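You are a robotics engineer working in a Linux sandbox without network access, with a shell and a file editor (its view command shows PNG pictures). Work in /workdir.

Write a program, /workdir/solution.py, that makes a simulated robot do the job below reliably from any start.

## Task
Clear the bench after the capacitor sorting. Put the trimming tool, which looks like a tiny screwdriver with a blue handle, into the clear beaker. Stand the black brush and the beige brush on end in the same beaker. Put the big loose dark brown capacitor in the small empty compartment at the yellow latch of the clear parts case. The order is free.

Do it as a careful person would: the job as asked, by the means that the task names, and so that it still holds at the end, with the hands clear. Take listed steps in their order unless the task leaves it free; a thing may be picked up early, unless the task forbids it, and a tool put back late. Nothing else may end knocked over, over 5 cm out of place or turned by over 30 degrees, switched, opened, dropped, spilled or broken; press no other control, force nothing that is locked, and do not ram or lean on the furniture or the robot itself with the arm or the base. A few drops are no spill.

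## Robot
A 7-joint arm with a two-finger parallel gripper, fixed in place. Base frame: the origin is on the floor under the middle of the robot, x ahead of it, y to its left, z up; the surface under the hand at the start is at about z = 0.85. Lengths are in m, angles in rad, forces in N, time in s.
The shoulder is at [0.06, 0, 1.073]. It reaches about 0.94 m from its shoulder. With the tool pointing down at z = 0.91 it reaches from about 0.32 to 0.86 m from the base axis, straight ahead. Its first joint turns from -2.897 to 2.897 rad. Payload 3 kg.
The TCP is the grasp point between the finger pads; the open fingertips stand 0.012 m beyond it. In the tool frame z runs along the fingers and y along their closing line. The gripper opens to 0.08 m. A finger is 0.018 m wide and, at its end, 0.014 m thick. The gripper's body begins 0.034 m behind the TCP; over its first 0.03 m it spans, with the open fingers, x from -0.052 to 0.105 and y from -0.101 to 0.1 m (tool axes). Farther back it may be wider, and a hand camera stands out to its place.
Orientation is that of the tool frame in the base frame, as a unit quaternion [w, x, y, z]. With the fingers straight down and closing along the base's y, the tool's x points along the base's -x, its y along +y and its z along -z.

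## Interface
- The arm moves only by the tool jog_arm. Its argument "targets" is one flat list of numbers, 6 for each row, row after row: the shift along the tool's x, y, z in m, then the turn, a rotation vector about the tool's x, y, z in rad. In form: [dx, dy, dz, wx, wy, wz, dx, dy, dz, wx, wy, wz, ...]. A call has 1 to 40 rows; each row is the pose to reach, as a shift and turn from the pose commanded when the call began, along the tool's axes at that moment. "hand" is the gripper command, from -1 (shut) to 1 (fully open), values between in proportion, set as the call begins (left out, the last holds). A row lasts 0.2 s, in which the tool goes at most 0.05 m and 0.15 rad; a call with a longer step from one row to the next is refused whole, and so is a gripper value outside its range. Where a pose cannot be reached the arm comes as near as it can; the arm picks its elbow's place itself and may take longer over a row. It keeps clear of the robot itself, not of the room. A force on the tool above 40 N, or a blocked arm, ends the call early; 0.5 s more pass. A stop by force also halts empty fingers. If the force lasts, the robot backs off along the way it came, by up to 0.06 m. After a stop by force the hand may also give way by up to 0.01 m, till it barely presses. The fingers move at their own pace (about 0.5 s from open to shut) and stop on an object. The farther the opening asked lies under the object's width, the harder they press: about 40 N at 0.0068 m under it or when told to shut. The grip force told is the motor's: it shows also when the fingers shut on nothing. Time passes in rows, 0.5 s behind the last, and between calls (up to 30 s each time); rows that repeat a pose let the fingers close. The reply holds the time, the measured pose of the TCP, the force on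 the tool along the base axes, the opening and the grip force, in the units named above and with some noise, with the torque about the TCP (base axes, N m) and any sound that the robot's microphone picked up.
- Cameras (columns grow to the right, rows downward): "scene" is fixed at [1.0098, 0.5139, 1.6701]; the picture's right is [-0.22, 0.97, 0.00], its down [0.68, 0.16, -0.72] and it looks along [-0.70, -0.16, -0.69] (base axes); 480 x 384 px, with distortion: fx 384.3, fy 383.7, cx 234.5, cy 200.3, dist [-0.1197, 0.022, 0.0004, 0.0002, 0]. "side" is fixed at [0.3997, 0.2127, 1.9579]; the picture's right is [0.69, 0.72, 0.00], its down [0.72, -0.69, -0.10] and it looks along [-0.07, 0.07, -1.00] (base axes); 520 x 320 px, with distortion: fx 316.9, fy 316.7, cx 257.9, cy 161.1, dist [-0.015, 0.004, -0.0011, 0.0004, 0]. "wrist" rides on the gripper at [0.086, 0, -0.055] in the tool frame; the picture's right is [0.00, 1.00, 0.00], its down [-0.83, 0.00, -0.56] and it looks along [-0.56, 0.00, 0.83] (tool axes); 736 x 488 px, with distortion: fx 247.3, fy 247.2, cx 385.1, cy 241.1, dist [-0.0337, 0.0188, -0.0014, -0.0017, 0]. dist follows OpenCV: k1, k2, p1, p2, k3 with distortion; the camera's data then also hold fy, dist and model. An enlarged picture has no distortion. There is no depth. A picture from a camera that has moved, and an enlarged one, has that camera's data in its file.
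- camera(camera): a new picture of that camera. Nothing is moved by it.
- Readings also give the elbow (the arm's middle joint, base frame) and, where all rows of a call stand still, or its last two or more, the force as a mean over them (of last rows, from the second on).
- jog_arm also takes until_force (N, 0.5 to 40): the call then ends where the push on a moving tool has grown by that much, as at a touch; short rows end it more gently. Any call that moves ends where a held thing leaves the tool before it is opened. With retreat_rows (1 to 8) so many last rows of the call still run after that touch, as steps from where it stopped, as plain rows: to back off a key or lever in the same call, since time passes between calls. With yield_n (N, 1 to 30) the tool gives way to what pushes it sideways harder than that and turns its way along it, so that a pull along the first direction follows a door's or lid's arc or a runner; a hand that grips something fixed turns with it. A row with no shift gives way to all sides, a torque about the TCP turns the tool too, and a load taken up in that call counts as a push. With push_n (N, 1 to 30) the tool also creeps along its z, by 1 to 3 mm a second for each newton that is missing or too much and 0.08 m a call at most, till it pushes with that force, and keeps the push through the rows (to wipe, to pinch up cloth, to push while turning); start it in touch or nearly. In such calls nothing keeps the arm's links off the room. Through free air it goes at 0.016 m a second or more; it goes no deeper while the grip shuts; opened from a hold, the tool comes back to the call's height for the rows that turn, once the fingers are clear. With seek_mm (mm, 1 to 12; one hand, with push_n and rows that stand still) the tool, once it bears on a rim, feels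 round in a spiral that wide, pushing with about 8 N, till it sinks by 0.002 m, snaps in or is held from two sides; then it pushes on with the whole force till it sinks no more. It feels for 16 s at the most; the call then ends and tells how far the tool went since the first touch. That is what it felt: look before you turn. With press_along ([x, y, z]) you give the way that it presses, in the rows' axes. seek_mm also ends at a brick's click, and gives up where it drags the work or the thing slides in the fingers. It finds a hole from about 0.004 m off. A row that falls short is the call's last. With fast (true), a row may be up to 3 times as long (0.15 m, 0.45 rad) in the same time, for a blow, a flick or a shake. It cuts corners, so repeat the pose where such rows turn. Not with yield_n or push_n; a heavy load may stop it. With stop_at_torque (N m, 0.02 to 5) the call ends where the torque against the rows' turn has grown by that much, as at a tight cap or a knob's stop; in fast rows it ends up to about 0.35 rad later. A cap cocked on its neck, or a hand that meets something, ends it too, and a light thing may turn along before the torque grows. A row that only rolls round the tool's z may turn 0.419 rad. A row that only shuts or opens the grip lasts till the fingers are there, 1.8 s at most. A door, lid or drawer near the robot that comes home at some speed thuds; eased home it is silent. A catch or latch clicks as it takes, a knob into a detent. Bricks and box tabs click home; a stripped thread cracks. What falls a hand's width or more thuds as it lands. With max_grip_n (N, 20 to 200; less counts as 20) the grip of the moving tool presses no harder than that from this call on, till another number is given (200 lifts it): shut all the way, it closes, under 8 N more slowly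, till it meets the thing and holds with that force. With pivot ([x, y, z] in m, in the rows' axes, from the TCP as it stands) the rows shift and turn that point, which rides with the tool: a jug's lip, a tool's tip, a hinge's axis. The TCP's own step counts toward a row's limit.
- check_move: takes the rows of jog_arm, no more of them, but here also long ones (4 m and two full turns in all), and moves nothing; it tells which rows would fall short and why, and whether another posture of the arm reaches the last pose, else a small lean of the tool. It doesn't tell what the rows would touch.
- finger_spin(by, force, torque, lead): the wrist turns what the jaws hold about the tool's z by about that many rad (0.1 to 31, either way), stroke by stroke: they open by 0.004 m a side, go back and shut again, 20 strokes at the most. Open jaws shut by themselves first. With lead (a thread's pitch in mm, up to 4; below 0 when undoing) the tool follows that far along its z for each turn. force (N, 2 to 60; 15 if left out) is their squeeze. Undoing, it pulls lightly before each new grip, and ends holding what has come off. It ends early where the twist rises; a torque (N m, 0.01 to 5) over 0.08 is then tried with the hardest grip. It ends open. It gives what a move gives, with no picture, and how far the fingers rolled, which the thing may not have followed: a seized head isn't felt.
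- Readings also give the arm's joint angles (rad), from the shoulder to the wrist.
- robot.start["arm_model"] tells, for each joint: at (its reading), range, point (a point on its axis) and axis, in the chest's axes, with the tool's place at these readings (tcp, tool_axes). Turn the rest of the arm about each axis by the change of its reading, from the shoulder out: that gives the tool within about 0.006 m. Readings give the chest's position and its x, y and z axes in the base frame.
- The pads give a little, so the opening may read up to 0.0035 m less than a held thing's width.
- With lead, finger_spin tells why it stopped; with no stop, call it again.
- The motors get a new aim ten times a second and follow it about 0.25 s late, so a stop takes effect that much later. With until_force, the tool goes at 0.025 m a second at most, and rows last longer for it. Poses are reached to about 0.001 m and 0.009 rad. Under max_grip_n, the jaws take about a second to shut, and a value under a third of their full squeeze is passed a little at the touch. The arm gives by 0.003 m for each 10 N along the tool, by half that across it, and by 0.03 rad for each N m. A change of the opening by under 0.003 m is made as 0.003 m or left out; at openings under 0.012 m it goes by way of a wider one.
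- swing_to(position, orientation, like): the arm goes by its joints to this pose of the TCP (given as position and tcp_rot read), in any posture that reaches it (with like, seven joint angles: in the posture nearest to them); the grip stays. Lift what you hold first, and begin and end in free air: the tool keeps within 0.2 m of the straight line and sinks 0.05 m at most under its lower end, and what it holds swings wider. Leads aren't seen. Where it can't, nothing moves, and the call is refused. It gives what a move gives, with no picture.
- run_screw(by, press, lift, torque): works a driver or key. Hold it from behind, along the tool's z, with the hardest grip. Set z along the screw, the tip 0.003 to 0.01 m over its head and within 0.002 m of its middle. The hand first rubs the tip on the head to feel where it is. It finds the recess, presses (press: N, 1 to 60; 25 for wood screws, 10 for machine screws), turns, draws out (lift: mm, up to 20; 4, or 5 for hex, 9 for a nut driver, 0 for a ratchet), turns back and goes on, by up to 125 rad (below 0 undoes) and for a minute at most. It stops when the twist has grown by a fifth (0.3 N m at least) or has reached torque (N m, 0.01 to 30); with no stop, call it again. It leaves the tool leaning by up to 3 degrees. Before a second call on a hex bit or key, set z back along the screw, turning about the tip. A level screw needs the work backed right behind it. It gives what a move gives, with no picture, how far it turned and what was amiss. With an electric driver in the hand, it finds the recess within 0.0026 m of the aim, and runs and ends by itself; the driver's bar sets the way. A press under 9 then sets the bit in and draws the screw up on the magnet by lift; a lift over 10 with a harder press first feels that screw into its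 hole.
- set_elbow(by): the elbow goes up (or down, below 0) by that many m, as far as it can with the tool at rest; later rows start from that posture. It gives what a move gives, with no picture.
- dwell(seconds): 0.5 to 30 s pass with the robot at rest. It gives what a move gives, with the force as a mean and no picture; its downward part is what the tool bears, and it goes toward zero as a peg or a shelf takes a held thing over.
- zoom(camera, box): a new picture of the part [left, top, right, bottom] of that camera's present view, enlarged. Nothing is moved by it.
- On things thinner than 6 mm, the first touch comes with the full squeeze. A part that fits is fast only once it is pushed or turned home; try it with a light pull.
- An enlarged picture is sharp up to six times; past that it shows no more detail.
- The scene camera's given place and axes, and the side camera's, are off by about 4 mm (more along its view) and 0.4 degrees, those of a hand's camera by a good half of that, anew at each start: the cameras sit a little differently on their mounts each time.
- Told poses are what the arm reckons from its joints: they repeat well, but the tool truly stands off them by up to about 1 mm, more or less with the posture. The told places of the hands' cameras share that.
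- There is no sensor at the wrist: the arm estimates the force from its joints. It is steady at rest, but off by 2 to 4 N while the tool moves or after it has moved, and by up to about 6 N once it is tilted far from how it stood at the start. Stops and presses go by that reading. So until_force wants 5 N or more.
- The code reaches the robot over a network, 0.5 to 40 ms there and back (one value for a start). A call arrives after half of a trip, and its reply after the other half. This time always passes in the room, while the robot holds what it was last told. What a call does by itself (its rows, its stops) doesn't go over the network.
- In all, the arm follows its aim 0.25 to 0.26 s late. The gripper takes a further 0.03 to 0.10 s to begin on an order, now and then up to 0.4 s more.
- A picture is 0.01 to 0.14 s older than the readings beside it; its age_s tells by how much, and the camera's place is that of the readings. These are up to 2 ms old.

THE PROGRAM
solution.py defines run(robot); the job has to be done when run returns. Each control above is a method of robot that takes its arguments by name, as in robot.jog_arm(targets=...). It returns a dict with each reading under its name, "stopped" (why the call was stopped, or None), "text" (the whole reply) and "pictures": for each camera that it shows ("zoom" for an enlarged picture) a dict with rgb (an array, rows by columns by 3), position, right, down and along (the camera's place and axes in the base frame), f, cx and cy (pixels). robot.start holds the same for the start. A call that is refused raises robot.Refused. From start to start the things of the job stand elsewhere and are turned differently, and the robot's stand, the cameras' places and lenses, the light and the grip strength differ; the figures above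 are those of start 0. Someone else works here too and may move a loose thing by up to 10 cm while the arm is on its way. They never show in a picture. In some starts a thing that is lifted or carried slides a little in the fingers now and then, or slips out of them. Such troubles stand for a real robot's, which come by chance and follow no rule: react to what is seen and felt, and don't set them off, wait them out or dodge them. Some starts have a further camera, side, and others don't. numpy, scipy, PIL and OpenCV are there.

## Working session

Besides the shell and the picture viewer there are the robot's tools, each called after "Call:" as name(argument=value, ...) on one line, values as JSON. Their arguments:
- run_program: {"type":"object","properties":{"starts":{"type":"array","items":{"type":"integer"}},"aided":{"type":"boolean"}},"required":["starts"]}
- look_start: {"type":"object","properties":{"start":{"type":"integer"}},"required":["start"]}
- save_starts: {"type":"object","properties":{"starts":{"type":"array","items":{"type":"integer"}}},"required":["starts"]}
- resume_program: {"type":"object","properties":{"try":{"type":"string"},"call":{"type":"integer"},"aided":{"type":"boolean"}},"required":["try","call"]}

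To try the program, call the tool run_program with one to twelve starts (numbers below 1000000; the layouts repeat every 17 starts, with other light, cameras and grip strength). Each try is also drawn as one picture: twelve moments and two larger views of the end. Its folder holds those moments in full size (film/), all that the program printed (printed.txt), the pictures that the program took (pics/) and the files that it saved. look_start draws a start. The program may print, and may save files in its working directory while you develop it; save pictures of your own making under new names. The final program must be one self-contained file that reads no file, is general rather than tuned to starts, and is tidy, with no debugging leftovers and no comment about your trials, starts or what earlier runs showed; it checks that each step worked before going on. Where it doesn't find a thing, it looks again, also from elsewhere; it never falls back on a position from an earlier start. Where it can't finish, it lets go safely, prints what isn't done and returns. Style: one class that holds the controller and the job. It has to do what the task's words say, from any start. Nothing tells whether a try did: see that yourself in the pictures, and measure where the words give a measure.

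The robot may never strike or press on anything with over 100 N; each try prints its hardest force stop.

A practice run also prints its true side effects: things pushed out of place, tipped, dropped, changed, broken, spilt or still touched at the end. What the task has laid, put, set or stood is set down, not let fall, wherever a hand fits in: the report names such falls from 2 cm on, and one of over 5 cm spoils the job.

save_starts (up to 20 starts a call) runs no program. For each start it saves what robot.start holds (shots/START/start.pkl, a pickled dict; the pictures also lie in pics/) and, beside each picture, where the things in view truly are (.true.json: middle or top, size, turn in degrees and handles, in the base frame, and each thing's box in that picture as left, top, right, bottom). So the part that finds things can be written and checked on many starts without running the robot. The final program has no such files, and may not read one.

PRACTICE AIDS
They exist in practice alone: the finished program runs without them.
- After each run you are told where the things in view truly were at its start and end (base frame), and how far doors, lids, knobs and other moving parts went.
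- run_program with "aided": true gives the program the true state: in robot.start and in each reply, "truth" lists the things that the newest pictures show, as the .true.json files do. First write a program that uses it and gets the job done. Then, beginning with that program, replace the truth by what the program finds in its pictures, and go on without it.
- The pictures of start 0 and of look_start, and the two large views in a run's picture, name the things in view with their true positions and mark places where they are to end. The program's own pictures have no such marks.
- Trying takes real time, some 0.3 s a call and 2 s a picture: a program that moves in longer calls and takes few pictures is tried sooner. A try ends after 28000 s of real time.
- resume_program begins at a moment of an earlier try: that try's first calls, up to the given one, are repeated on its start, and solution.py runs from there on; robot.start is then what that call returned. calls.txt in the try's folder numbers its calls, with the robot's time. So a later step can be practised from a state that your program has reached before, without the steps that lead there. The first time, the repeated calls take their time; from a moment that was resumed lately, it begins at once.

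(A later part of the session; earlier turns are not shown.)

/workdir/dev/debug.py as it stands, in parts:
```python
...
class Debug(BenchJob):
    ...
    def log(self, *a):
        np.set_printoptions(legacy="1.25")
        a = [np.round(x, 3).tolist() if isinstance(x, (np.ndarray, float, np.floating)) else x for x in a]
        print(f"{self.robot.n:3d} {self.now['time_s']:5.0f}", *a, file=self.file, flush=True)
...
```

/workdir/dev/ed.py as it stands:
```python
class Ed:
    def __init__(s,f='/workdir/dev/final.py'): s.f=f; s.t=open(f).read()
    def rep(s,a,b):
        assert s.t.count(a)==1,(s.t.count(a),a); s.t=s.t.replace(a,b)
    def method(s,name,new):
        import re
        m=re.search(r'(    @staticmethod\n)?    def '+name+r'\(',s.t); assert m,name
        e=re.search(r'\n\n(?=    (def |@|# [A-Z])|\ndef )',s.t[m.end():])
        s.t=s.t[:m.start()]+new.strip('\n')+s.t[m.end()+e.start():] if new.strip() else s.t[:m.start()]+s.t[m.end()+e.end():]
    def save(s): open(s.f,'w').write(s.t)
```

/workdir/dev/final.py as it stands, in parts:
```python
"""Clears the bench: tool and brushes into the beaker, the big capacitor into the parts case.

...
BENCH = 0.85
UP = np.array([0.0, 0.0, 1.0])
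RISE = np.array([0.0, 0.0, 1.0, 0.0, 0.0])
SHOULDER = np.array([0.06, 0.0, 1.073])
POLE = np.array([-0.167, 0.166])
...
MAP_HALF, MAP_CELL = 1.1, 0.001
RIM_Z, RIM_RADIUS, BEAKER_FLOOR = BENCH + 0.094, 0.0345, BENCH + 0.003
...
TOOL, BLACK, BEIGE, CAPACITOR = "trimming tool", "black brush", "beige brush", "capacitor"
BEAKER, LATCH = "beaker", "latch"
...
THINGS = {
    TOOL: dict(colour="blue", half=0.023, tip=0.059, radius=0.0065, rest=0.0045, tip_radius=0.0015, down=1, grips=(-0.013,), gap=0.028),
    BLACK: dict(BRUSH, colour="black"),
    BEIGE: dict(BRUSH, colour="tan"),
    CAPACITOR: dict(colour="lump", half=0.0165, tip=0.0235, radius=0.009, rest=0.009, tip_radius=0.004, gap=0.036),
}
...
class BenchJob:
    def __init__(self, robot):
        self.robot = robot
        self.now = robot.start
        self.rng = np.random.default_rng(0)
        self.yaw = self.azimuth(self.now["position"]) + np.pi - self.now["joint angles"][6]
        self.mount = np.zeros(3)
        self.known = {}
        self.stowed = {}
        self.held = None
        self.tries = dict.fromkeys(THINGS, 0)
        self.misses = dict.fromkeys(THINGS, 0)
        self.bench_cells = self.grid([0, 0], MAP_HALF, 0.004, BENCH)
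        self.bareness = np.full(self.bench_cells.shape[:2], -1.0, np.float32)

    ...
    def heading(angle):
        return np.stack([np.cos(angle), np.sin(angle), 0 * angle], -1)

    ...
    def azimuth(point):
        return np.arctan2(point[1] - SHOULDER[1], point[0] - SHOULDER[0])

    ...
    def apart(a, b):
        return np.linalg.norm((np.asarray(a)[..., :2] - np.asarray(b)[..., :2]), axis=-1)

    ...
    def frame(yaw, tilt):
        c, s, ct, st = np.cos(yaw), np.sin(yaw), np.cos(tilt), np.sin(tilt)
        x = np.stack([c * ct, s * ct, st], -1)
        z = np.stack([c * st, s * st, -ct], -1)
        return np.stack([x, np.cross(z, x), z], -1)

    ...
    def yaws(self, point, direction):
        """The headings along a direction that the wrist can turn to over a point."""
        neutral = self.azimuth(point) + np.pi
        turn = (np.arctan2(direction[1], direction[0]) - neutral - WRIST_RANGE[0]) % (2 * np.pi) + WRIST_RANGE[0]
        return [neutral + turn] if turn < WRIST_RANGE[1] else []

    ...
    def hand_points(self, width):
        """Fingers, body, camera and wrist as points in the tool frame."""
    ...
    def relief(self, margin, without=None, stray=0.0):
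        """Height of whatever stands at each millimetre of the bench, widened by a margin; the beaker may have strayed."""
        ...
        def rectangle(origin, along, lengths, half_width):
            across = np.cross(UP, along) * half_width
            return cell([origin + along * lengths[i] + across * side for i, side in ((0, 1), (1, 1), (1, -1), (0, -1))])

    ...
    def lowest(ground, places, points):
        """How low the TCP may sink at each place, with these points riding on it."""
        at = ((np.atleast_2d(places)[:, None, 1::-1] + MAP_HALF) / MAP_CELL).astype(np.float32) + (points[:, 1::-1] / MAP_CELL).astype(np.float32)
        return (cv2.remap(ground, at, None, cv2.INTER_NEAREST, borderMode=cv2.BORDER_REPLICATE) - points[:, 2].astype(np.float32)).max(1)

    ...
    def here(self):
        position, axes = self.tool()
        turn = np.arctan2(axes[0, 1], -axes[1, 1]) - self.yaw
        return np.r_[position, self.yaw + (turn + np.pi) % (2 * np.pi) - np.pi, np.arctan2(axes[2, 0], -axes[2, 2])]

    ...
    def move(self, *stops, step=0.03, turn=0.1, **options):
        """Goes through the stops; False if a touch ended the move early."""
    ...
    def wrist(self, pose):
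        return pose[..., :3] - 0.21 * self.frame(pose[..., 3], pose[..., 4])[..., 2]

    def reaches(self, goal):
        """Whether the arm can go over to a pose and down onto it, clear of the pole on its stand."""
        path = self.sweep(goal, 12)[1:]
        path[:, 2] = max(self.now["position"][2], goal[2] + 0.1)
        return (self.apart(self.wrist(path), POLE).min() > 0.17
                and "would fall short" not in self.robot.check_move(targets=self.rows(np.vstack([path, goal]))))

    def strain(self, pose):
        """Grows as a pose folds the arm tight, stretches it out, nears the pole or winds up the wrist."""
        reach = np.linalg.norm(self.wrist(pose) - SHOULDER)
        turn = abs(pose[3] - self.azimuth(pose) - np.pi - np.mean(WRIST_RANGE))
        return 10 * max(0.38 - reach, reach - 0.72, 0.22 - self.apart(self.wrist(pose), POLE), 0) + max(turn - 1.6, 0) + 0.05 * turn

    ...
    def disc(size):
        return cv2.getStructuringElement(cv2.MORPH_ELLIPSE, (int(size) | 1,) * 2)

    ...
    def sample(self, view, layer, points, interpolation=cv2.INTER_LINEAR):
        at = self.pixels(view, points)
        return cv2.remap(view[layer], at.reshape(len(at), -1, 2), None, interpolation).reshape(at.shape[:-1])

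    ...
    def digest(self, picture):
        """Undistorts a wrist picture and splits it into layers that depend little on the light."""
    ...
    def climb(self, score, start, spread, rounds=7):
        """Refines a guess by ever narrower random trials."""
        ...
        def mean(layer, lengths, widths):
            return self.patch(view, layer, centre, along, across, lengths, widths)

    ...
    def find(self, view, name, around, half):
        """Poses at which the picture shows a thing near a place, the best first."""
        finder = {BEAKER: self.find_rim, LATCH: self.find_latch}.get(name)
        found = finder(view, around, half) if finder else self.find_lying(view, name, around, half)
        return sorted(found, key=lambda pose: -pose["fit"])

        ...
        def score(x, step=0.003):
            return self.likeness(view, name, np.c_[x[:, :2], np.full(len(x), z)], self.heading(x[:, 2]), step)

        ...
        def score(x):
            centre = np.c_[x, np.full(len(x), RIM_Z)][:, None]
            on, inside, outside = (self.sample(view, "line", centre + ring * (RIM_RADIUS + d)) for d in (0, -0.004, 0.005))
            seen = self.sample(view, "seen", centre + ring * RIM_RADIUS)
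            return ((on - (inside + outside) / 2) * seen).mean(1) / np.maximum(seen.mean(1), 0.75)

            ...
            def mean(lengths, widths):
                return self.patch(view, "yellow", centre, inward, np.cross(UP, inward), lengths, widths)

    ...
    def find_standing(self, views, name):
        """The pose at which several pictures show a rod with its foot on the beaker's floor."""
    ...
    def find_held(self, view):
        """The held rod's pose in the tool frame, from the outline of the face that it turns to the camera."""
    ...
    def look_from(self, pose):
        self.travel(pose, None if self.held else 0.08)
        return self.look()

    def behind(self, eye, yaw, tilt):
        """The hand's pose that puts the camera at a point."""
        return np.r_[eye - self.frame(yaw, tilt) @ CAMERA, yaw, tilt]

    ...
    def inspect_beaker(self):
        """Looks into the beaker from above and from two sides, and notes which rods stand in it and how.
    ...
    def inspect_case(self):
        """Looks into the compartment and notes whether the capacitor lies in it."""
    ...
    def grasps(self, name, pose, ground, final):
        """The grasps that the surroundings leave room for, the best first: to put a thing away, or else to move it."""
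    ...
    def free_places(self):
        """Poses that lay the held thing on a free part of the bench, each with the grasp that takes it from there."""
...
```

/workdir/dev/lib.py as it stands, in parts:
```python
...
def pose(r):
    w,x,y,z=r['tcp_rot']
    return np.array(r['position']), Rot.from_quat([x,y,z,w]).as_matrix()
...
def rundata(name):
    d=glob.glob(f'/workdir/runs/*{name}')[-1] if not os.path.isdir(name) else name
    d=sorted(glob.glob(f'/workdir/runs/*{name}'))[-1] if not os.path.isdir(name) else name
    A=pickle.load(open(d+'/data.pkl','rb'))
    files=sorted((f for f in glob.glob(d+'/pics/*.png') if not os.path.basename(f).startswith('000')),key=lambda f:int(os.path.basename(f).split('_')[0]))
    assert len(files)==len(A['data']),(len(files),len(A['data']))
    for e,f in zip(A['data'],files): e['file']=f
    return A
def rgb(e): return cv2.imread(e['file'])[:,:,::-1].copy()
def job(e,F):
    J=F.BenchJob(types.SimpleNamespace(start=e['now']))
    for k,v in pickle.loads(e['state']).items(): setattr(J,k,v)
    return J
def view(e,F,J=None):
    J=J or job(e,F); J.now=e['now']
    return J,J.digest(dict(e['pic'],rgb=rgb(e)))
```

```bash
cd /workdir; cat > /tmp/e.py <<'E'
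import sys; sys.path.insert(0,'/workdir/dev')
from ed import Ed
e=Ed(); R=e.rep
R('''tip_radius=0.007, down=-1, grips=(0.0445, 0.038), gap=0.019)''','''tip_radius=0.007,
             down=-1, grips=(0.0445, 0.038), gap=0.019)''')
R('''tip_radius=0.0015, down=1, grips=(-0.013,), gap=0.028),''','''tip_radius=0.0015,
               down=1, grips=(-0.013,), gap=0.028),''')
R('''"""Height of whatever stands at each millimetre of the bench, widened by a margin; the beaker may have strayed."""''',
  '''"""Height of what stands at each millimetre of the bench, widened by a margin; the beaker may have strayed."""''')
R('''                outline = rectangle(pose["centre"], pose["along"], (-shape["half"] - 0.008, shape["tip"] + 0.008), shape["radius"] + 0.008)
''','''                lengths = (-shape["half"] - 0.008, shape["tip"] + 0.008)
                outline = rectangle(pose["centre"], pose["along"], lengths, shape["radius"] + 0.008)
''')
R('''                ground = np.maximum(ground, cv2.circle(np.zeros_like(ground), middle, 39 + int(stray / MAP_CELL), top, -1))
''','''                zone = cv2.circle(np.zeros_like(ground), middle, 39 + int(stray / MAP_CELL), top, -1)
                ground = np.maximum(ground, zone)
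''')
R('''        return cv2.dilate(ground, self.disc(2 * margin / MAP_CELL) if margin < 0.008 else np.ones((int(2 * margin / MAP_CELL) | 1,) * 2))
''','''        return cv2.dilate(ground, (self.disc if margin < 0.008 else self.square)(2 * margin / MAP_CELL))
''')
R('''        at = ((np.atleast_2d(places)[:, None, 1::-1] + MAP_HALF) / MAP_CELL).astype(np.float32) + (points[:, 1::-1] / MAP_CELL).astype(np.float32)
        return (cv2.remap(ground, at, None, cv2.INTER_NEAREST, borderMode=cv2.BORDER_REPLICATE) - points[:, 2].astype(np.float32)).max(1)
''','''        cells = ((np.atleast_2d(places)[:, None, 1::-1] + MAP_HALF) / MAP_CELL).astype(np.float32)
        cells = cells + (points[:, 1::-1] / MAP_CELL).astype(np.float32)
        heights = cv2.remap(ground, cells, None, cv2.INTER_NEAREST, borderMode=cv2.BORDER_REPLICATE)
        return (heights - points[:, 2].astype(np.float32)).max(1)
''')
R('''        self.known[self.held["name"]] = dict(centre=position + axes @ self.held["centre"], along=axes @ self.held["along"], fit=0.0)
        self.held = None
''','''        held, self.held = self.held, None
        self.known[held["name"]] = dict(centre=position + axes @ held["centre"], along=axes @ held["along"], fit=0.0)
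''')
R('''        return 10 * max(0.38 - reach, reach - 0.72, 0.22 - self.apart(self.wrist(pose), POLE), 0) + max(turn - 1.6, 0) + 0.05 * turn
''','''        cramp = max(0.38 - reach, reach - 0.72, 0.22 - self.apart(self.wrist(pose), POLE), 0)
        return 10 * cramp + max(turn - 1.6, 0) + 0.05 * turn
''')
R('''    @staticmethod
    def pixels(''','''    @staticmethod
    def square(size):
        return np.ones((int(size) | 1,) * 2, np.uint8)

    @staticmethod
    def pixels(''')
R('''        matrix = np.array([[picture["f"], 0, picture["cx"]], [0, picture.get("fy", picture["f"]), picture["cy"]], [0, 0, 1]])
''','''        fx, fy = picture["f"], picture.get("fy", picture["f"])
        matrix = np.array([[fx, 0, picture["cx"]], [0, fy, picture["cy"]], [0, 0, 1]])
''')
R('scale = picture["f"] / max(','scale = fx / max(')
R('np.ones((int(0.05 * scale) | 1,) * 2, np.uint8))','self.square(0.05 * scale))')
R('''        ramp = self.ramp
''','''        red, green = smooth[..., 0] / white[0], smooth[..., 1] / smooth[..., 0]
        ramp = self.ramp
''')
R('ramp(smooth[..., 1] / smooth[..., 0], 0.4, 0.55) * ramp(smooth[..., 0] / white[0], 0.4, 0.6),','ramp(green, 0.4, 0.55) * ramp(red, 0.4, 0.6),')
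R('''                total += np.sign(offset) * np.log(self.sample(view, "grey", view["tcp"] + points @ view["axes"].T) + 1).mean(1)
''','''                grey = self.sample(view, "grey", view["tcp"] + points @ view["axes"].T)
                total += np.sign(offset) * np.log(grey + 1).mean(1)
''')
R('''            tuft = mean("brown", half + np.linspace(0.012, 0.026, 5), inner[1:3]) - mean("brown", beyond + 0.027, inner[1:3])
''','''            bristles = half + np.linspace(0.012, 0.026, 5)
            tuft = mean("brown", bristles, inner[1:3]) - mean("brown", beyond + 0.027, inner[1:3])
''')
R('''            x, fit = self.climb(score, [*cells[k, :2], angles[scores[:, k].argmax()]], [0.003, 0.003, 0.08])
            turned = x + [0, 0, np.pi] + np.arange(-0.03, 0.03, 0.002)[:, None] * self.heading(x[2])
            both_ways = [dict(centre=np.r_[x[:2], z], along=self.heading(x[2]), fit=fit)
                         for x, fit in ((x, fit), self.climb(score, turned[score(turned).argmax()], [0.002, 0.002, 0.04]))]
''','''            one_way = self.climb(score, [*cells[k, :2], angles[scores[:, k].argmax()]], [0.003, 0.003, 0.08])
            turned = one_way[0] + [0, 0, np.pi] + np.arange(-0.03, 0.03, 0.002)[:, None] * self.heading(one_way[0][2])
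            other_way = self.climb(score, turned[score(turned).argmax()], [0.002, 0.002, 0.04])
            both_ways = [dict(centre=np.r_[x[:2], z], along=self.heading(x[2]), fit=fit)
                         for x, fit in (one_way, other_way)]
''')
R('''        points = centre + np.linspace(0.028, 0.056, 30)[:, None, None] * along + np.linspace(-0.006, 0.006, 25)[:, None] * np.cross(UP, along)
''','''        lengths, widths = np.linspace(0.028, 0.056, 30), np.linspace(-0.006, 0.006, 25)
        points = centre + lengths[:, None, None] * along + widths[:, None] * np.cross(UP, along)
''')
R('''            on, inside, outside = (self.sample(view, "line", centre + ring * (RIM_RADIUS + d)) for d in (0, -0.004, 0.005))
''','''            on, inside, outside = (self.sample(view, "line", centre + ring * (RIM_RADIUS + d))
                                   for d in (0, -0.004, 0.005))
''')
R('''        response = cv2.filter2D(self.sample(view, "line", cells) * self.sample(view, "seen", cells), -1, on / on.sum() - beside / beside.sum())
''','''        lines = self.sample(view, "line", cells) * self.sample(view, "seen", cells)
        response = cv2.filter2D(lines, -1, on / on.sum() - beside / beside.sum())
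''')
R('''        span, depth, lip = np.linspace(-0.029, 0.029, 12), np.linspace(-0.012, -0.002, 4), np.array([0.0005, 0.0015, 0.003])
''','''        span, depth = np.linspace(-0.029, 0.029, 12), np.linspace(-0.012, -0.002, 4)
        lip = np.array([0.0005, 0.0015, 0.003])
''')
R('''            return (ends + mean(-lip, span) - mean(lip, span) + mean(depth - 0.004, span) - mean([-0.04, 0.01], span)) / 3
''','''            edge = mean(-lip, span) - mean(lip, span)
            return (ends + edge + mean(depth - 0.004, span) - mean([-0.04, 0.01], span)) / 3
''')
R('''                x, fit = self.climb(score, [*(middle + 0.011 * inward), np.arctan2(inward[1], inward[0])], [0.003, 0.003, 0.1])
''','''                guess = [*(middle + 0.011 * inward), np.arctan2(inward[1], inward[0])]
                x, fit = self.climb(score, guess, [0.003, 0.003, 0.1])
''')
R('''        foot_to_middle = shape["tip"] if shape["down"] > 0 else shape["half"]
''','''        foot_to_middle = shape["tip"] if shape["down"] > 0 else shape["half"]
        colour = "warm" if name == BEIGE else shape["colour"]
''')
R('''step, "warm" if name == BEIGE else None) for view in views], 0)''','''step, colour) for view in views], 0)''')
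R('''        feet, tops = self.heading(self.rng.uniform(0, 2 * np.pi, (2, 16000)))[..., :2] * 0.03 * self.rng.uniform(0, 1, (2, 16000, 1)) ** 0.4
''','''        directions = self.heading(self.rng.uniform(0, 2 * np.pi, (2, 16000)))[..., :2]
        feet, tops = directions * 0.03 * self.rng.uniform(0, 1, (2, 16000, 1)) ** 0.4
''')
R('''        x, fit = max((self.climb(score, start, [0.004, 0.004, 0.05, 0.05]) for start in starts), key=lambda result: result[1])
''','''        results = [self.climb(score, start, [0.004, 0.004, 0.05, 0.05]) for start in starts]
        x, fit = max(results, key=lambda result: result[1])
''')
R('''        ends = [(-half, 0.003, 0.004), (half, 0.003, 0.004), (shape["tip"], *np.minimum(shape["tip_radius"] * np.array([0.5, 1]), [0.003, 0.004]))]
''','''        tip = (shape["tip"], min(shape["tip_radius"] / 2, 0.003), min(shape["tip_radius"], 0.004))
        ends = [(-half, 0.003, 0.004), (half, 0.003, 0.004), tip]
''')
R('''            return centre + grip * (along - way) + x[:, :1] * way + x[:, [1]] * np.cross([0, 1, 0], way) + x[:, [3]] * [0, 1, 0], way
''','''            shift = x[:, [0]] * way + x[:, [1]] * np.cross([0, 1, 0], way) + x[:, [3]] * [0, 1, 0]
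            return centre + grip * (along - way) + shift, way
''')
R('''            along_sides, at_ends = (self.sample(view, layer, view["tcp"] + (middle[:, None] + points @ axes) @ view["axes"].T, cv2.INTER_CUBIC).mean(1)
                                    for layer, points in (("sides", sides), ("ends", ends)))
            return 0.7 * along_sides + 0.3 * at_ends - 0.035 * np.minimum(np.linalg.norm((x / usual)[:, :3], axis=1), 2)
''','''            total = -0.035 * np.minimum(np.linalg.norm((x / usual)[:, :3], axis=1), 2)
            for layer, points, weight in (("sides", sides, 0.7), ("ends", ends, 0.3)):
                points = view["tcp"] + (middle[:, None] + points @ axes) @ view["axes"].T
                total += weight * self.sample(view, layer, points, cv2.INTER_CUBIC).mean(1)
            return total
''')
R('''    def behind(self, eye, yaw, tilt):
        """The hand's pose that puts the camera at a point."""
''','''    def viewpoint(self, angle, radius, height, yaw, tilt):
        """The hand's pose that puts the camera at an angle and radius from the shoulder and a height over the bench."""
        eye = np.r_[(SHOULDER + radius * self.heading(angle))[:2], BENCH + height]
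''')
R('''        angle = self.azimuth(place)
        eye = np.r_[(SHOULDER + np.clip(self.apart(place, SHOULDER), 0.25, 0.78) * self.heading(angle))[:2], BENCH + height]
        poses = [self.behind(eye, angle + np.pi + turn, 0.35) for turn in np.arange(-1.4, 3.0, 0.7)]
''','''        angle, radius = self.azimuth(place), np.clip(self.apart(place, SHOULDER), 0.25, 0.78)
        poses = [self.viewpoint(angle, radius, height, angle + np.pi + turn, 0.35) for turn in np.arange(-1.4, 3, 0.7)]
''')
R('''self.behind(np.r_[(SHOULDER + radius * self.heading(a))[:2], BENCH + height], a + np.pi, 0.2)) for a in angles]''','''self.viewpoint(angle, radius, height, angle + np.pi, 0.2)) for angle in angles]''')
R('''            turns = sorted((0.4, 2.0) if self.yaw - neutral > 0 else (-1.2, 0.4), key=lambda turn: abs(neutral + turn - self.yaw))
            views += [self.look_from(np.r_[middle[:2], RIM_Z + 0.11, neutral + turn, -0.35]) for turn in turns]
''','''            yaws = neutral + np.array((0.4, 2.0) if self.yaw > neutral else (-1.2, 0.4))
            views += [self.look_from(np.r_[middle[:2], RIM_Z + 0.11, yaw, -0.35])
                      for yaw in yaws[np.argsort(np.abs(yaws - self.yaw))]]
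''')
R('''                cost = self.strain(goal) + 2 * abs(tilt - tilts[0]) + 6 * abs(skew) + 50 * (0.02 - play) + 30 * abs(grip - grips[0])
                found.append(dict(goal=goal, grip=grip, width=2 * shape["radius"] + play + 0.025 * abs(skew), cost=cost))
''','''                cost = 2 * abs(tilt - tilts[0]) + 6 * abs(skew) + 50 * (0.02 - play) + 30 * abs(grip - grips[0])
                width = 2 * shape["radius"] + play + 0.025 * abs(skew)
                found.append(dict(goal=goal, grip=grip, width=width, cost=cost + self.strain(goal)))
''')
R('''            goal = grasp["goal"]
            if (grasp["cost"] < 2 or not final) and self.lowest(ground, goal, self.hand_points(grasp["width"]) @ self.frame(*goal[3:]).T)[0] < goal[2]:
                yield grasp
''','''            if (grasp["cost"] < 2 or not final) and self.fits(ground, grasp["goal"], self.hand_points(grasp["width"])):
                yield grasp
''')
R('''    # Motion
''','''    def fits(self, ground, pose, points):
        """Whether points of the tool frame are clear of the ground at a pose."""
        return self.lowest(ground, pose, points @ self.frame(*pose[3:]).T)[0] < pose[2]

    # Motion
''')
R('''        pinched, along = np.array([pose["centre"] + grasp["grip"] * pose["along"] - position, pose["along"]]) @ axes * [1, 0, 1]
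''','''        pinched = (pose["centre"] + grasp["grip"] * pose["along"] - position) @ axes * [1, 0, 1]
        along = pose["along"] @ axes * [1, 0, 1]
''')
R('''        costs = self.apart(cells, self.here()) + np.abs(self.apart(cells, SHOULDER) - 0.5) - 0.012 * np.minimum(room, 20) + 9 * (room < 8)
''','''        costs = self.apart(cells, self.here()) + np.abs(self.apart(cells, SHOULDER) - 0.5)
        costs += 9 * (room < 8) - 0.012 * np.minimum(room, 20)
        places = cells.reshape(-1, 3)[np.argsort(costs.ravel())[:60]]
''')
R('''itertools.product(cells.reshape(-1, 3)[np.argsort(costs.ravel())[:60]], (1.3''','''itertools.product(places, (1.3''')
R('''            pose = dict(centre=place, along=self.heading(self.azimuth(place) + np.pi + turn) * THINGS[name].get("down", 1))
            grasp = next(self.grasps(name, pose, ground, True), None)
            for yaw in self.yaws(place, pose["along"] * np.sign(along[0])):
''','''            direction = self.heading(self.azimuth(place) + np.pi + turn) * THINGS[name].get("down", 1)
            grasp = next(self.grasps(name, dict(centre=place, along=direction), ground, True), None)
            for yaw in self.yaws(place, direction * np.sign(along[0])):
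''')
R('''                goal = np.r_[(place - axes @ self.held["centre"])[:2], BENCH - (points @ axes[2]).min() + 0.0005, yaw, tilt]
                if grasp and grasp["cost"] < 0.7 and self.lowest(ground, goal, points @ axes.T)[0] < goal[2]:
''','''                height = BENCH - (points @ axes[2]).min() + 0.0005
                goal = np.r_[(place - axes @ self.held["centre"])[:2], height, yaw, tilt]
                if grasp and grasp["cost"] < 0.7 and self.fits(ground, goal, points):
''')
R('''        places = (goal for goal, grasp in itertools.islice(self.free_places(), 16) if self.reaches(goal) and self.reaches(grasp))
        goal = next(places, self.held["origin"])
''','''        places = itertools.islice(self.free_places(), 16)
        goal = next((goal for goal, grasp in places if self.reaches(goal) and self.reaches(grasp)), self.held["origin"])
''')
R('''for yaw in self.yaws(middle, way * along_wall) for tilt in''','''for yaw in self.yaws(middle, way * along_wall)
                         for tilt in''')
R('''upright + lean) for turn in np.arange''','''upright + lean)
                         for turn in np.arange''')
R('''                    away = np.r_[-0.025 * self.frame(*goal[3:])[:, 2] + 0.015 * UP, 0, 0] if mark == BEAKER else 0.03 * RISE
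                    self.move(self.here() + away, step=0.006)
''','''                    away = 0.015 * UP - 0.025 * self.frame(*goal[3:])[:, 2] if mark == BEAKER else 0.03 * UP
                    self.move(self.here() + np.r_[away, 0, 0], step=0.006)
''')
R('''bounds, strategy="rand1bin", popsize=60, maxiter=90, tol=0, mutation=(0.3, 0.8),
''','''bounds, strategy="rand1bin", popsize=60, maxiter=90, tol=0, mutation=(0.3, 0.8),
''')
R('''            self.inspect_case() if name == CAPACITOR else self.inspect_beaker()
''','''            (self.inspect_case if name == CAPACITOR else self.inspect_beaker)()
''')
e.save()
E
python3 /tmp/e.py; awk 'length>120 {print NR": "$0}' dev/final.py; wc -l dev/final.py
cat > /tmp/t.py <<'E'
import sys; sys.path.insert(0,'/workdir/dev')
from lib import *
import final as F, v4 as G
A=rundata('016_start82'); D=A['data']
def flat(o):
    if isinstance(o,dict): return np.concatenate([flat(o[k]) for k in sorted(o) if not isinstance(o[k],str)])
    if isinstance(o,(list,tuple)): return np.concatenate([flat(x) for x in o]+[np.zeros(0)])
    return np.ravel(np.array(o,float))
import itertools
worst={}
for e in D[::3]:
    out=[]
    for M in (F,G):
        J=job(e,M); J.bareness=A['bareness']; v=J.digest(dict(e['pic'],rgb=rgb(e))); o={}
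        for n,p in J.known.items(): o['find '+n]=flat(J.find(v,n,p['centre'],0.1))
        if J.held:
            if J.held['name']!='capacitor': o['held']=flat(J.find_held(v))
            o['free']=flat(list(itertools.islice(J.free_places(),3)))
        for n in J.stowed:
            if n!='capacitor' and 'beaker' in J.known: o['stand']=flat(J.find_standing([v],n))
        for n in J.known:
            if n in M.THINGS and not J.held and abs(J.known[n]['along'][2])<0.01: o['grasp']=flat(list(itertools.islice(J.grasps(n,J.known[n],J.relief(0.006,n),True),4)))
        o['relief']=flat(J.relief(0.012,stray=0.1)[::9,::9])
        out.append(o)
    for k in out[0]:
        a,b=out[0][k],out[1][k]
        worst[k]=max(worst.get(k,0),np.abs(a-b).max(initial=0) if a.shape==b.shape else 99)
print(worst)
E
python3 /tmp/t.py
```

```text
982 dev/final.py
{'relief': 0, 'find trimming tool': 0, 'find black brush': 0, 'find beige brush': 0, 'find capacitor': 0, 'find beaker': 0, 'find latch': 0, 'grasp': 0, 'held': np.float64(2.9802322387695312e-08), 'free': 0, 'stand': 0}
```

```bash
cd /workdir && cat dev/build.sh && dev/build.sh clean && wc -l solution.py && diff solution.py dev/final.py && echo same; python3 -c "import ast;ast.parse(open('solution.py').read())"; grep -n "truth\|open(\|debug\|pickle" solution.py
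```

```text
#!/bin/bash
cd /workdir
if [ "$1" = clean ]; then cp dev/final.py solution.py; else cat dev/final.py dev/debug.py > solution.py; fi
[ "$1" = extra ] && sed -i 's/^EXTRA = False/EXTRA = True/' solution.py
python3 -m py_compile solution.py && rm -rf __pycache__
982 solution.py
same
```

```bash
cd /workdir && sed -n 1,330p dev/final.py
```

```text
"""Clears the bench: tool and brushes into the beaker, the big capacitor into the parts case.

A pose is [x, y, z, yaw, tilt]: the tool's x heads along yaw and is raised by tilt.
A rod is taken with the hand tilted one way and stood up by tilting the hand the other way.
"""
import itertools

import cv2
import numpy as np
from scipy import ndimage, optimize
from scipy.spatial.transform import Rotation

BENCH = 0.85
UP = np.array([0.0, 0.0, 1.0])
RISE = np.array([0.0, 0.0, 1.0, 0.0, 0.0])
SHOULDER = np.array([0.06, 0.0, 1.073])
POLE = np.array([-0.167, 0.166])
CAMERA = np.array([0.086, 0.0, -0.055])
PAD_CORNER = (0.0085, 0.0095, -0.006)
WRIST_RANGE = (-2.1, 3.6)
MAP_HALF, MAP_CELL = 1.1, 0.001

RIM_Z, RIM_RADIUS, BEAKER_FLOOR = BENCH + 0.094, 0.0345, BENCH + 0.003
LATCH_Z, CASE_FLOOR = BENCH + 0.0613, BENCH + 0.002

TOOL, BLACK, BEIGE, CAPACITOR = "trimming tool", "black brush", "beige brush", "capacitor"
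BEAKER, LATCH = "beaker", "latch"
# Lengths count from the middle of the handle or can toward the blade, bristles or leads.
# down: which way the end lies that goes in first; grips: where the fingers take hold to put it away;
# gap: how far above the floor of its place the hand may have to let go of it.
BRUSH = dict(half=0.0525, tip=0.0795, radius=0.005, rest=0.005, tip_radius=0.007,
             down=-1, grips=(0.0445, 0.038), gap=0.019)
THINGS = {
    TOOL: dict(colour="blue", half=0.023, tip=0.059, radius=0.0065, rest=0.0045, tip_radius=0.0015,
               down=1, grips=(-0.013,), gap=0.028),
    BLACK: dict(BRUSH, colour="black"),
    BEIGE: dict(BRUSH, colour="tan"),
    CAPACITOR: dict(colour="lump", half=0.0165, tip=0.0235, radius=0.009, rest=0.009, tip_radius=0.004, gap=0.036),
}
PLACES = {TOOL: BEAKER, BLACK: BEAKER, BEIGE: BEAKER, CAPACITOR: LATCH}
SURE = {TOOL: 0.55, BLACK: 0.62, BEIGE: 0.5, CAPACITOR: 0.62, BEAKER: 0.42, LATCH: 0.6}
TRIES = 10


class BenchJob:
    def __init__(self, robot):
        self.robot = robot
        self.now = robot.start
        self.rng = np.random.default_rng(0)
        self.yaw = self.azimuth(self.now["position"]) + np.pi - self.now["joint angles"][6]
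        self.mount = np.zeros(3)
        self.known = {}
        self.stowed = {}
        self.held = None
        self.tries = dict.fromkeys(THINGS, 0)
        self.misses = dict.fromkeys(THINGS, 0)
        self.bench_cells = self.grid([0, 0], MAP_HALF, 0.004, BENCH)
        self.bareness = np.full(self.bench_cells.shape[:2], -1.0, np.float32)

    # Geometry

    @staticmethod
    def heading(angle):
        return np.stack([np.cos(angle), np.sin(angle), 0 * angle], -1)

    @staticmethod
    def azimuth(point):
        return np.arctan2(point[1] - SHOULDER[1], point[0] - SHOULDER[0])

    @staticmethod
    def apart(a, b):
        return np.linalg.norm((np.asarray(a)[..., :2] - np.asarray(b)[..., :2]), axis=-1)

    @staticmethod
    def frame(yaw, tilt):
        c, s, ct, st = np.cos(yaw), np.sin(yaw), np.cos(tilt), np.sin(tilt)
        x = np.stack([c * ct, s * ct, st], -1)
        z = np.stack([c * st, s * st, -ct], -1)
        return np.stack([x, np.cross(z, x), z], -1)

    @staticmethod
    def grid(centre, half, step, z):
        ticks = np.arange(-half, half + step / 2, step)
        return np.stack(np.broadcast_arrays(centre[0] + ticks[:, None], centre[1] + ticks, z), -1)

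    def yaws(self, point, direction):
        """The headings along a direction that the wrist can turn to over a point."""
        neutral = self.azimuth(point) + np.pi
        turn = (np.arctan2(direction[1], direction[0]) - neutral - WRIST_RANGE[0]) % (2 * np.pi) + WRIST_RANGE[0]
        return [neutral + turn] if turn < WRIST_RANGE[1] else []

    @staticmethod
    def finger_parts(width):
        """Eight corners for each convex piece of the two fingers, in the tool frame."""
        sections = [(0.009, 0, 0.0145, 0.012), (0.009, 0, 0.0145, -0.005),
                    (0.0105, 0.011, 0.0255, -0.022), (0.0105, 0.011, 0.0255, -0.034)]
        return np.array([[(x, side * (width / 2 + y), z) for half, inner, outer, z in sections[i:i + 2]
                          for x in (-half, half) for y in (inner, outer)] for side in (1, -1) for i in range(3)])

    @staticmethod
    def skin(corners, step):
        """Points on the faces of a six-sided solid."""
        corners = np.reshape(corners, (2, 2, 2, 3))
        counts = [int(np.linalg.norm(np.diff(corners, axis=i), axis=-1).max() / step) + 2 for i in range(3)]
        weights = [np.linspace([1, 0], [0, 1], n) for n in counts]
        points = np.einsum("ai,bj,ck,ijkx->abcx", *weights, corners)
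        outer = np.ones(counts, bool)
        outer[1:-1, 1:-1, 1:-1] = False
        return points[outer]

    def hand_points(self, width):
        """Fingers, body, camera and wrist as points in the tool frame."""
        boxes = [((-0.021, 0.021), (-0.102, 0.102), (-0.045, -0.034), 0.005),
                 ((-0.028, 0.028), (-0.104, 0.104), (-0.125, -0.045), 0.008),
                 ((-0.052, -0.030), (-0.017, 0.017), (-0.083, -0.045), 0.006),
                 ((0.074, 0.109), (-0.016, 0.016), (-0.084, -0.048), 0.006),
                 ((0.030, 0.080), (-0.012, 0.012), (-0.100, -0.068), 0.008),
                 ((-0.075, 0.045), (-0.075, 0.045), (-0.150, -0.105), 0.015)]
        points = [self.skin(part, 0.004) for part in self.finger_parts(width)]
        points += [self.skin(list(itertools.product(x, y, z)), step) for x, y, z, step in boxes]
        ring = self.heading(np.arange(0, 2 * np.pi, 0.13))
        points += [ring * (0.1 + 0.06 * np.sin(a)) + UP * (0.06 * np.cos(a) - 0.207) for a in (0, 0.5, 1.0, 1.5)]
        return np.vstack(points)

    def thing_points(self, name, pose, step=0.003):
        shape, along = THINGS[name], pose["along"]
        side = np.cross(along, UP + [0.01, 0.02, 0])
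        side /= np.linalg.norm(side)
        angles = np.arange(0, 2 * np.pi, step / 0.006)
        ring = np.outer(np.cos(angles), side) + np.outer(np.sin(angles), np.cross(along, side))
        back = shape["tip" if name == CAPACITOR else "half"]
        lengths = np.linspace(-back, shape["tip"], int((back + shape["tip"]) / step) + 1)
        radii = np.where(np.abs(lengths) > shape["half"], shape["tip_radius"], shape["radius"])
        return (pose["centre"] + lengths[:, None, None] * along + radii[:, None, None] * ring).reshape(-1, 3)

    def load_points(self, width):
        points = self.hand_points(width)
        return np.vstack([points, self.thing_points(self.held["name"], self.held)]) if self.held else points

    # The room as a height map

    def relief(self, margin, without=None, stray=0.0):
        """Height of what stands at each millimetre of the bench, widened by a margin; the beaker may have strayed."""
        def cell(points):
            return np.round((np.asarray(points)[..., 1::-1] + MAP_HALF) / MAP_CELL).astype(np.int32)

        def rectangle(origin, along, lengths, half_width):
            across = np.cross(UP, along) * half_width
            return cell([origin + along * lengths[i] + across * side for i, side in ((0, 1), (1, 1), (1, -1), (0, -1))])

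        coarse = self.clutter()
        size = 4 * len(coarse) - 3
        ground = cv2.resize(coarse, (size, size), interpolation=cv2.INTER_NEAREST)
        for name, pose in self.known.items():
            if name in THINGS:
                shape = THINGS[name]
                lengths = (-shape["half"] - 0.008, shape["tip"] + 0.008)
                outline = rectangle(pose["centre"], pose["along"], lengths, shape["radius"] + 0.008)
                cv2.fillConvexPoly(ground, outline, BENCH)
        if LATCH in self.known:
            edge, inward = self.known[LATCH]["centre"], self.known[LATCH]["along"]
            cv2.fillConvexPoly(ground, rectangle(edge, inward, (-0.004, 0.26), 0.165), LATCH_Z)
            cv2.fillConvexPoly(ground, rectangle(edge, inward, (-0.02, 0), 0.033), LATCH_Z)
            cv2.fillConvexPoly(ground, rectangle(edge, inward, (0.001, 0.069), 0.0295), CASE_FLOOR)
        solids = [self.thing_points(name, pose, 0.001) for name, pose in {**self.known, **self.stowed}.items()
                  if name in THINGS and name != without]
        if BEAKER in self.known:
            middle = tuple(cell(self.known[BEAKER]["centre"]).tolist())
            cv2.circle(ground, middle, 39, RIM_Z + 0.001, -1)
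            cv2.circle(ground, middle, 32, BEAKER_FLOOR, -1)
            if stray:
                top = BENCH + 0.125 if {BLACK, BEIGE} & set(self.stowed) else RIM_Z
                zone = cv2.circle(np.zeros_like(ground), middle, 39 + int(stray / MAP_CELL), top, -1)
                ground = np.maximum(ground, zone)
        for points in solids:
            index = np.clip(cell(points), 0, size - 1)
            np.maximum.at(ground, (index[:, 1], index[:, 0]), points[:, 2])
        return cv2.dilate(ground, (self.disc if margin < 0.008 else self.square)(2 * margin / MAP_CELL))

    def bench_top(self):
        """Mask of the bench's top: the hull of the largest bright, plain area."""
        bright = cv2.morphologyEx((self.bareness > 0.78).astype(np.uint8), cv2.MORPH_OPEN, self.disc(7))
        outlines = cv2.findContours(bright, cv2.RETR_EXTERNAL, cv2.CHAIN_APPROX_SIMPLE)[0]
        top = np.zeros_like(bright)
        return cv2.fillConvexPoly(top, cv2.convexHull(max(outlines, key=cv2.contourArea)), 1) if outlines else top

    def clutter(self):
        """Bench never seen bare carries something: small spots and the heaps by the case are low, the rest tall."""
        taken = cv2.erode(self.bench_top(), self.disc(5)) & (self.bareness >= 0) & (self.bareness < 0.5)
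        taken = cv2.morphologyEx(taken, cv2.MORPH_OPEN, self.disc(3))
        heights = np.float32(BENCH + 0.02 * taken)
        heights[cv2.morphologyEx(taken, cv2.MORPH_OPEN, self.disc(11)) > 0] = BENCH + 0.16
        if LATCH in self.known:
            heights[(taken > 0) & (self.apart(self.bench_cells, self.known[LATCH]["centre"]) < 0.36)] = BENCH + 0.038
        return heights

    def chart(self, view):
        near = self.apart(self.bench_cells, view["eye"]) < 1.6 * (view["eye"][2] - BENCH)
        seen = near & (self.sample(view, "seen", self.bench_cells) > 0.9)
        self.bareness[seen] = np.maximum(self.bareness, self.sample(view, "bare", self.bench_cells))[seen]

    @staticmethod
    def lowest(ground, places, points):
        """How low the TCP may sink at each place, with these points riding on it."""
        cells = ((np.atleast_2d(places)[:, None, 1::-1] + MAP_HALF) / MAP_CELL).astype(np.float32)
        cells = cells + (points[:, 1::-1] / MAP_CELL).astype(np.float32)
        heights = cv2.remap(ground, cells, None, cv2.INTER_NEAREST, borderMode=cv2.BORDER_REPLICATE)
        return (heights - points[:, 2].astype(np.float32)).max(1)

    def fits(self, ground, pose, points):
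        """Whether points of the tool frame are clear of the ground at a pose."""
        return self.lowest(ground, pose, points @ self.frame(*pose[3:]).T)[0] < pose[2]

    # Motion

    def tool(self):
        w, x, y, z = self.now["tcp_rot"]
        return np.array(self.now["position"]), Rotation.from_quat([x, y, z, w]).as_matrix()

    def here(self):
        position, axes = self.tool()
        turn = np.arctan2(axes[0, 1], -axes[1, 1]) - self.yaw
        return np.r_[position, self.yaw + (turn + np.pi) % (2 * np.pi) - np.pi, np.arctan2(axes[2, 0], -axes[2, 2])]

    def rows(self, path):
        """Shifts and turns from the present pose; the turns run on past half a circle."""
        position, axes = self.tool()
        quaternions = Rotation.from_matrix(axes.T @ self.frame(path[:, 3], path[:, 4])).as_quat()
        quaternions *= np.cumprod(np.sign((quaternions * np.vstack([[0, 0, 0, 1], quaternions[:-1]])).sum(1)))[:, None]
        sines = np.linalg.norm(quaternions[:, :3], axis=1, keepdims=True)
        turns = quaternions[:, :3] * 2 * np.arctan2(sines, quaternions[:, 3:]) / np.maximum(sines, 1e-9)
        return np.hstack([(path[:, :3] - position) @ axes, turns]).ravel().tolist()

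    def steps(self, stops, step, turn):
        stops = np.vstack([self.here(), *stops])
        change = np.diff(stops, axis=0)
        effort = np.maximum(np.linalg.norm(change[:, :3], axis=1) / step, np.linalg.norm(change[:, 3:], axis=1) / turn)
        marks = np.r_[0, np.cumsum(effort + 1e-6)]
        times = np.linspace(0, marks[-1], int(marks[-1]) + 2)[1:]
        return np.stack([np.interp(times, marks, column) for column in stops.T], 1)

    def move(self, *stops, step=0.03, turn=0.1, **options):
        """Goes through the stops; False if a touch ended the move early."""
        path = self.steps(stops, step, turn)
        tolerance = 0.006 + 0.012 * self.apart(path[0], path[-1])
        for part in np.array_split(path, len(path) // 40 + 1):
            self.yaw = (self.here()[3] + part[-1, 3]) / 2
            self.now = self.robot.jog_arm(targets=self.rows(part), **options)
            self.yaw = self.here()[3]
            self.check_hold()
            if self.now["stopped"]:
                return False
        miss = np.abs(self.here() - path[-1])
        if miss[:3].max() > tolerance or miss[3:].max() > 0.06:
            raise RuntimeError("the arm fell short of its aim")
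        return True

    def check_hold(self):
        if self.held and self.now["width"] < 0.004:
            self.end_hold()
            raise RuntimeError("it slipped from the fingers")

    def end_hold(self):
        position, axes = self.tool()
        held, self.held = self.held, None
        self.known[held["name"]] = dict(centre=position + axes @ held["centre"], along=axes @ held["along"], fit=0.0)

    def grip(self, width):
        self.now = self.robot.jog_arm(targets=[0.0] * 18, hand=float(np.clip(width / 0.04 - 1, -1, 1)), max_grip_n=60)

    def sweep(self, goal, count):
        """Poses from here to the goal on an arc round the shoulder."""
        here = self.here()
        path = np.linspace(here, goal, count)
        angles = np.linspace(self.azimuth(here), self.azimuth(goal), count)
        radii = np.linspace(self.apart(here, SHOULDER), self.apart(goal, SHOULDER), count)
        path[:, :2] = (SHOULDER + radii[:, None] * self.heading(angles))[:, :2]
        return path

    def travel(self, goal, width=None):
        """Goes to a pose in free air, rising over whatever stands on the way."""
        points = self.load_points(max(width or 0, self.now["width"]))
        ground = self.relief(0.012, stray=0.1 if self.held and self.held["name"] != CAPACITOR else 0.0)
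        path = self.sweep(goal, 41)
        clearance = 0.02 if self.held else 0.035
        needs = np.array([self.lowest(ground, pose, points @ self.frame(*pose[3:]).T)[0] for pose in path]) + clearance
        spans = np.maximum(np.abs(np.arange(41) - np.arange(41)[:, None]) - 2, 0)
        path[:, 2] = np.maximum(path[:, 2], (needs - 0.01 * spans).max(1))
        options = dict(step=0.03, turn=0.1) if self.held else dict(step=0.04, turn=0.13)
        if width is not None:
            options["hand"] = width / 0.04 - 1
        if not ((path[0, 2] < self.here()[2] + 0.003 or self.move(path[0])) and self.move(*path, **options)):
            raise RuntimeError("the arm met something on its way")

    def wrist(self, pose):
        return pose[..., :3] - 0.21 * self.frame(pose[..., 3], pose[..., 4])[..., 2]

    def reaches(self, goal):
        """Whether the arm can go over to a pose and down onto it, clear of the pole on its stand."""
        path = self.sweep(goal, 12)[1:]
        path[:, 2] = max(self.now["position"][2], goal[2] + 0.1)
        return (self.apart(self.wrist(path), POLE).min() > 0.17
                and "would fall short" not in self.robot.check_move(targets=self.rows(np.vstack([path, goal]))))

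    def strain(self, pose):
        """Grows as a pose folds the arm tight, stretches it out, nears the pole or winds up the wrist."""
        reach = np.linalg.norm(self.wrist(pose) - SHOULDER)
        turn = abs(pose[3] - self.azimuth(pose) - np.pi - np.mean(WRIST_RANGE))
        cramp = max(0.38 - reach, reach - 0.72, 0.22 - self.apart(self.wrist(pose), POLE), 0)
        return 10 * cramp + max(turn - 1.6, 0) + 0.05 * turn

    def sink(self, goal):
        """Lowers the hand by feel; returns how far above the goal it ended. A touch counts if it comes again."""
        for _ in range(4):
            height = self.now["position"][2]
            if height < goal[2] + 0.015 or self.move(goal + 0.01 * RISE, step=0.005, until_force=6):
                self.move(goal, step=0.002, until_force=6)
            short = self.now["position"][2] - goal[2]
            if short < 0.002 or self.now["position"][2] > height - 0.006:
                break
        return short

    # Pictures

    @staticmethod
    def ramp(value, zero, one):
        return np.clip((value - zero) / (one - zero), 0, 1).astype(np.float32)

    @staticmethod
    def disc(size):
```

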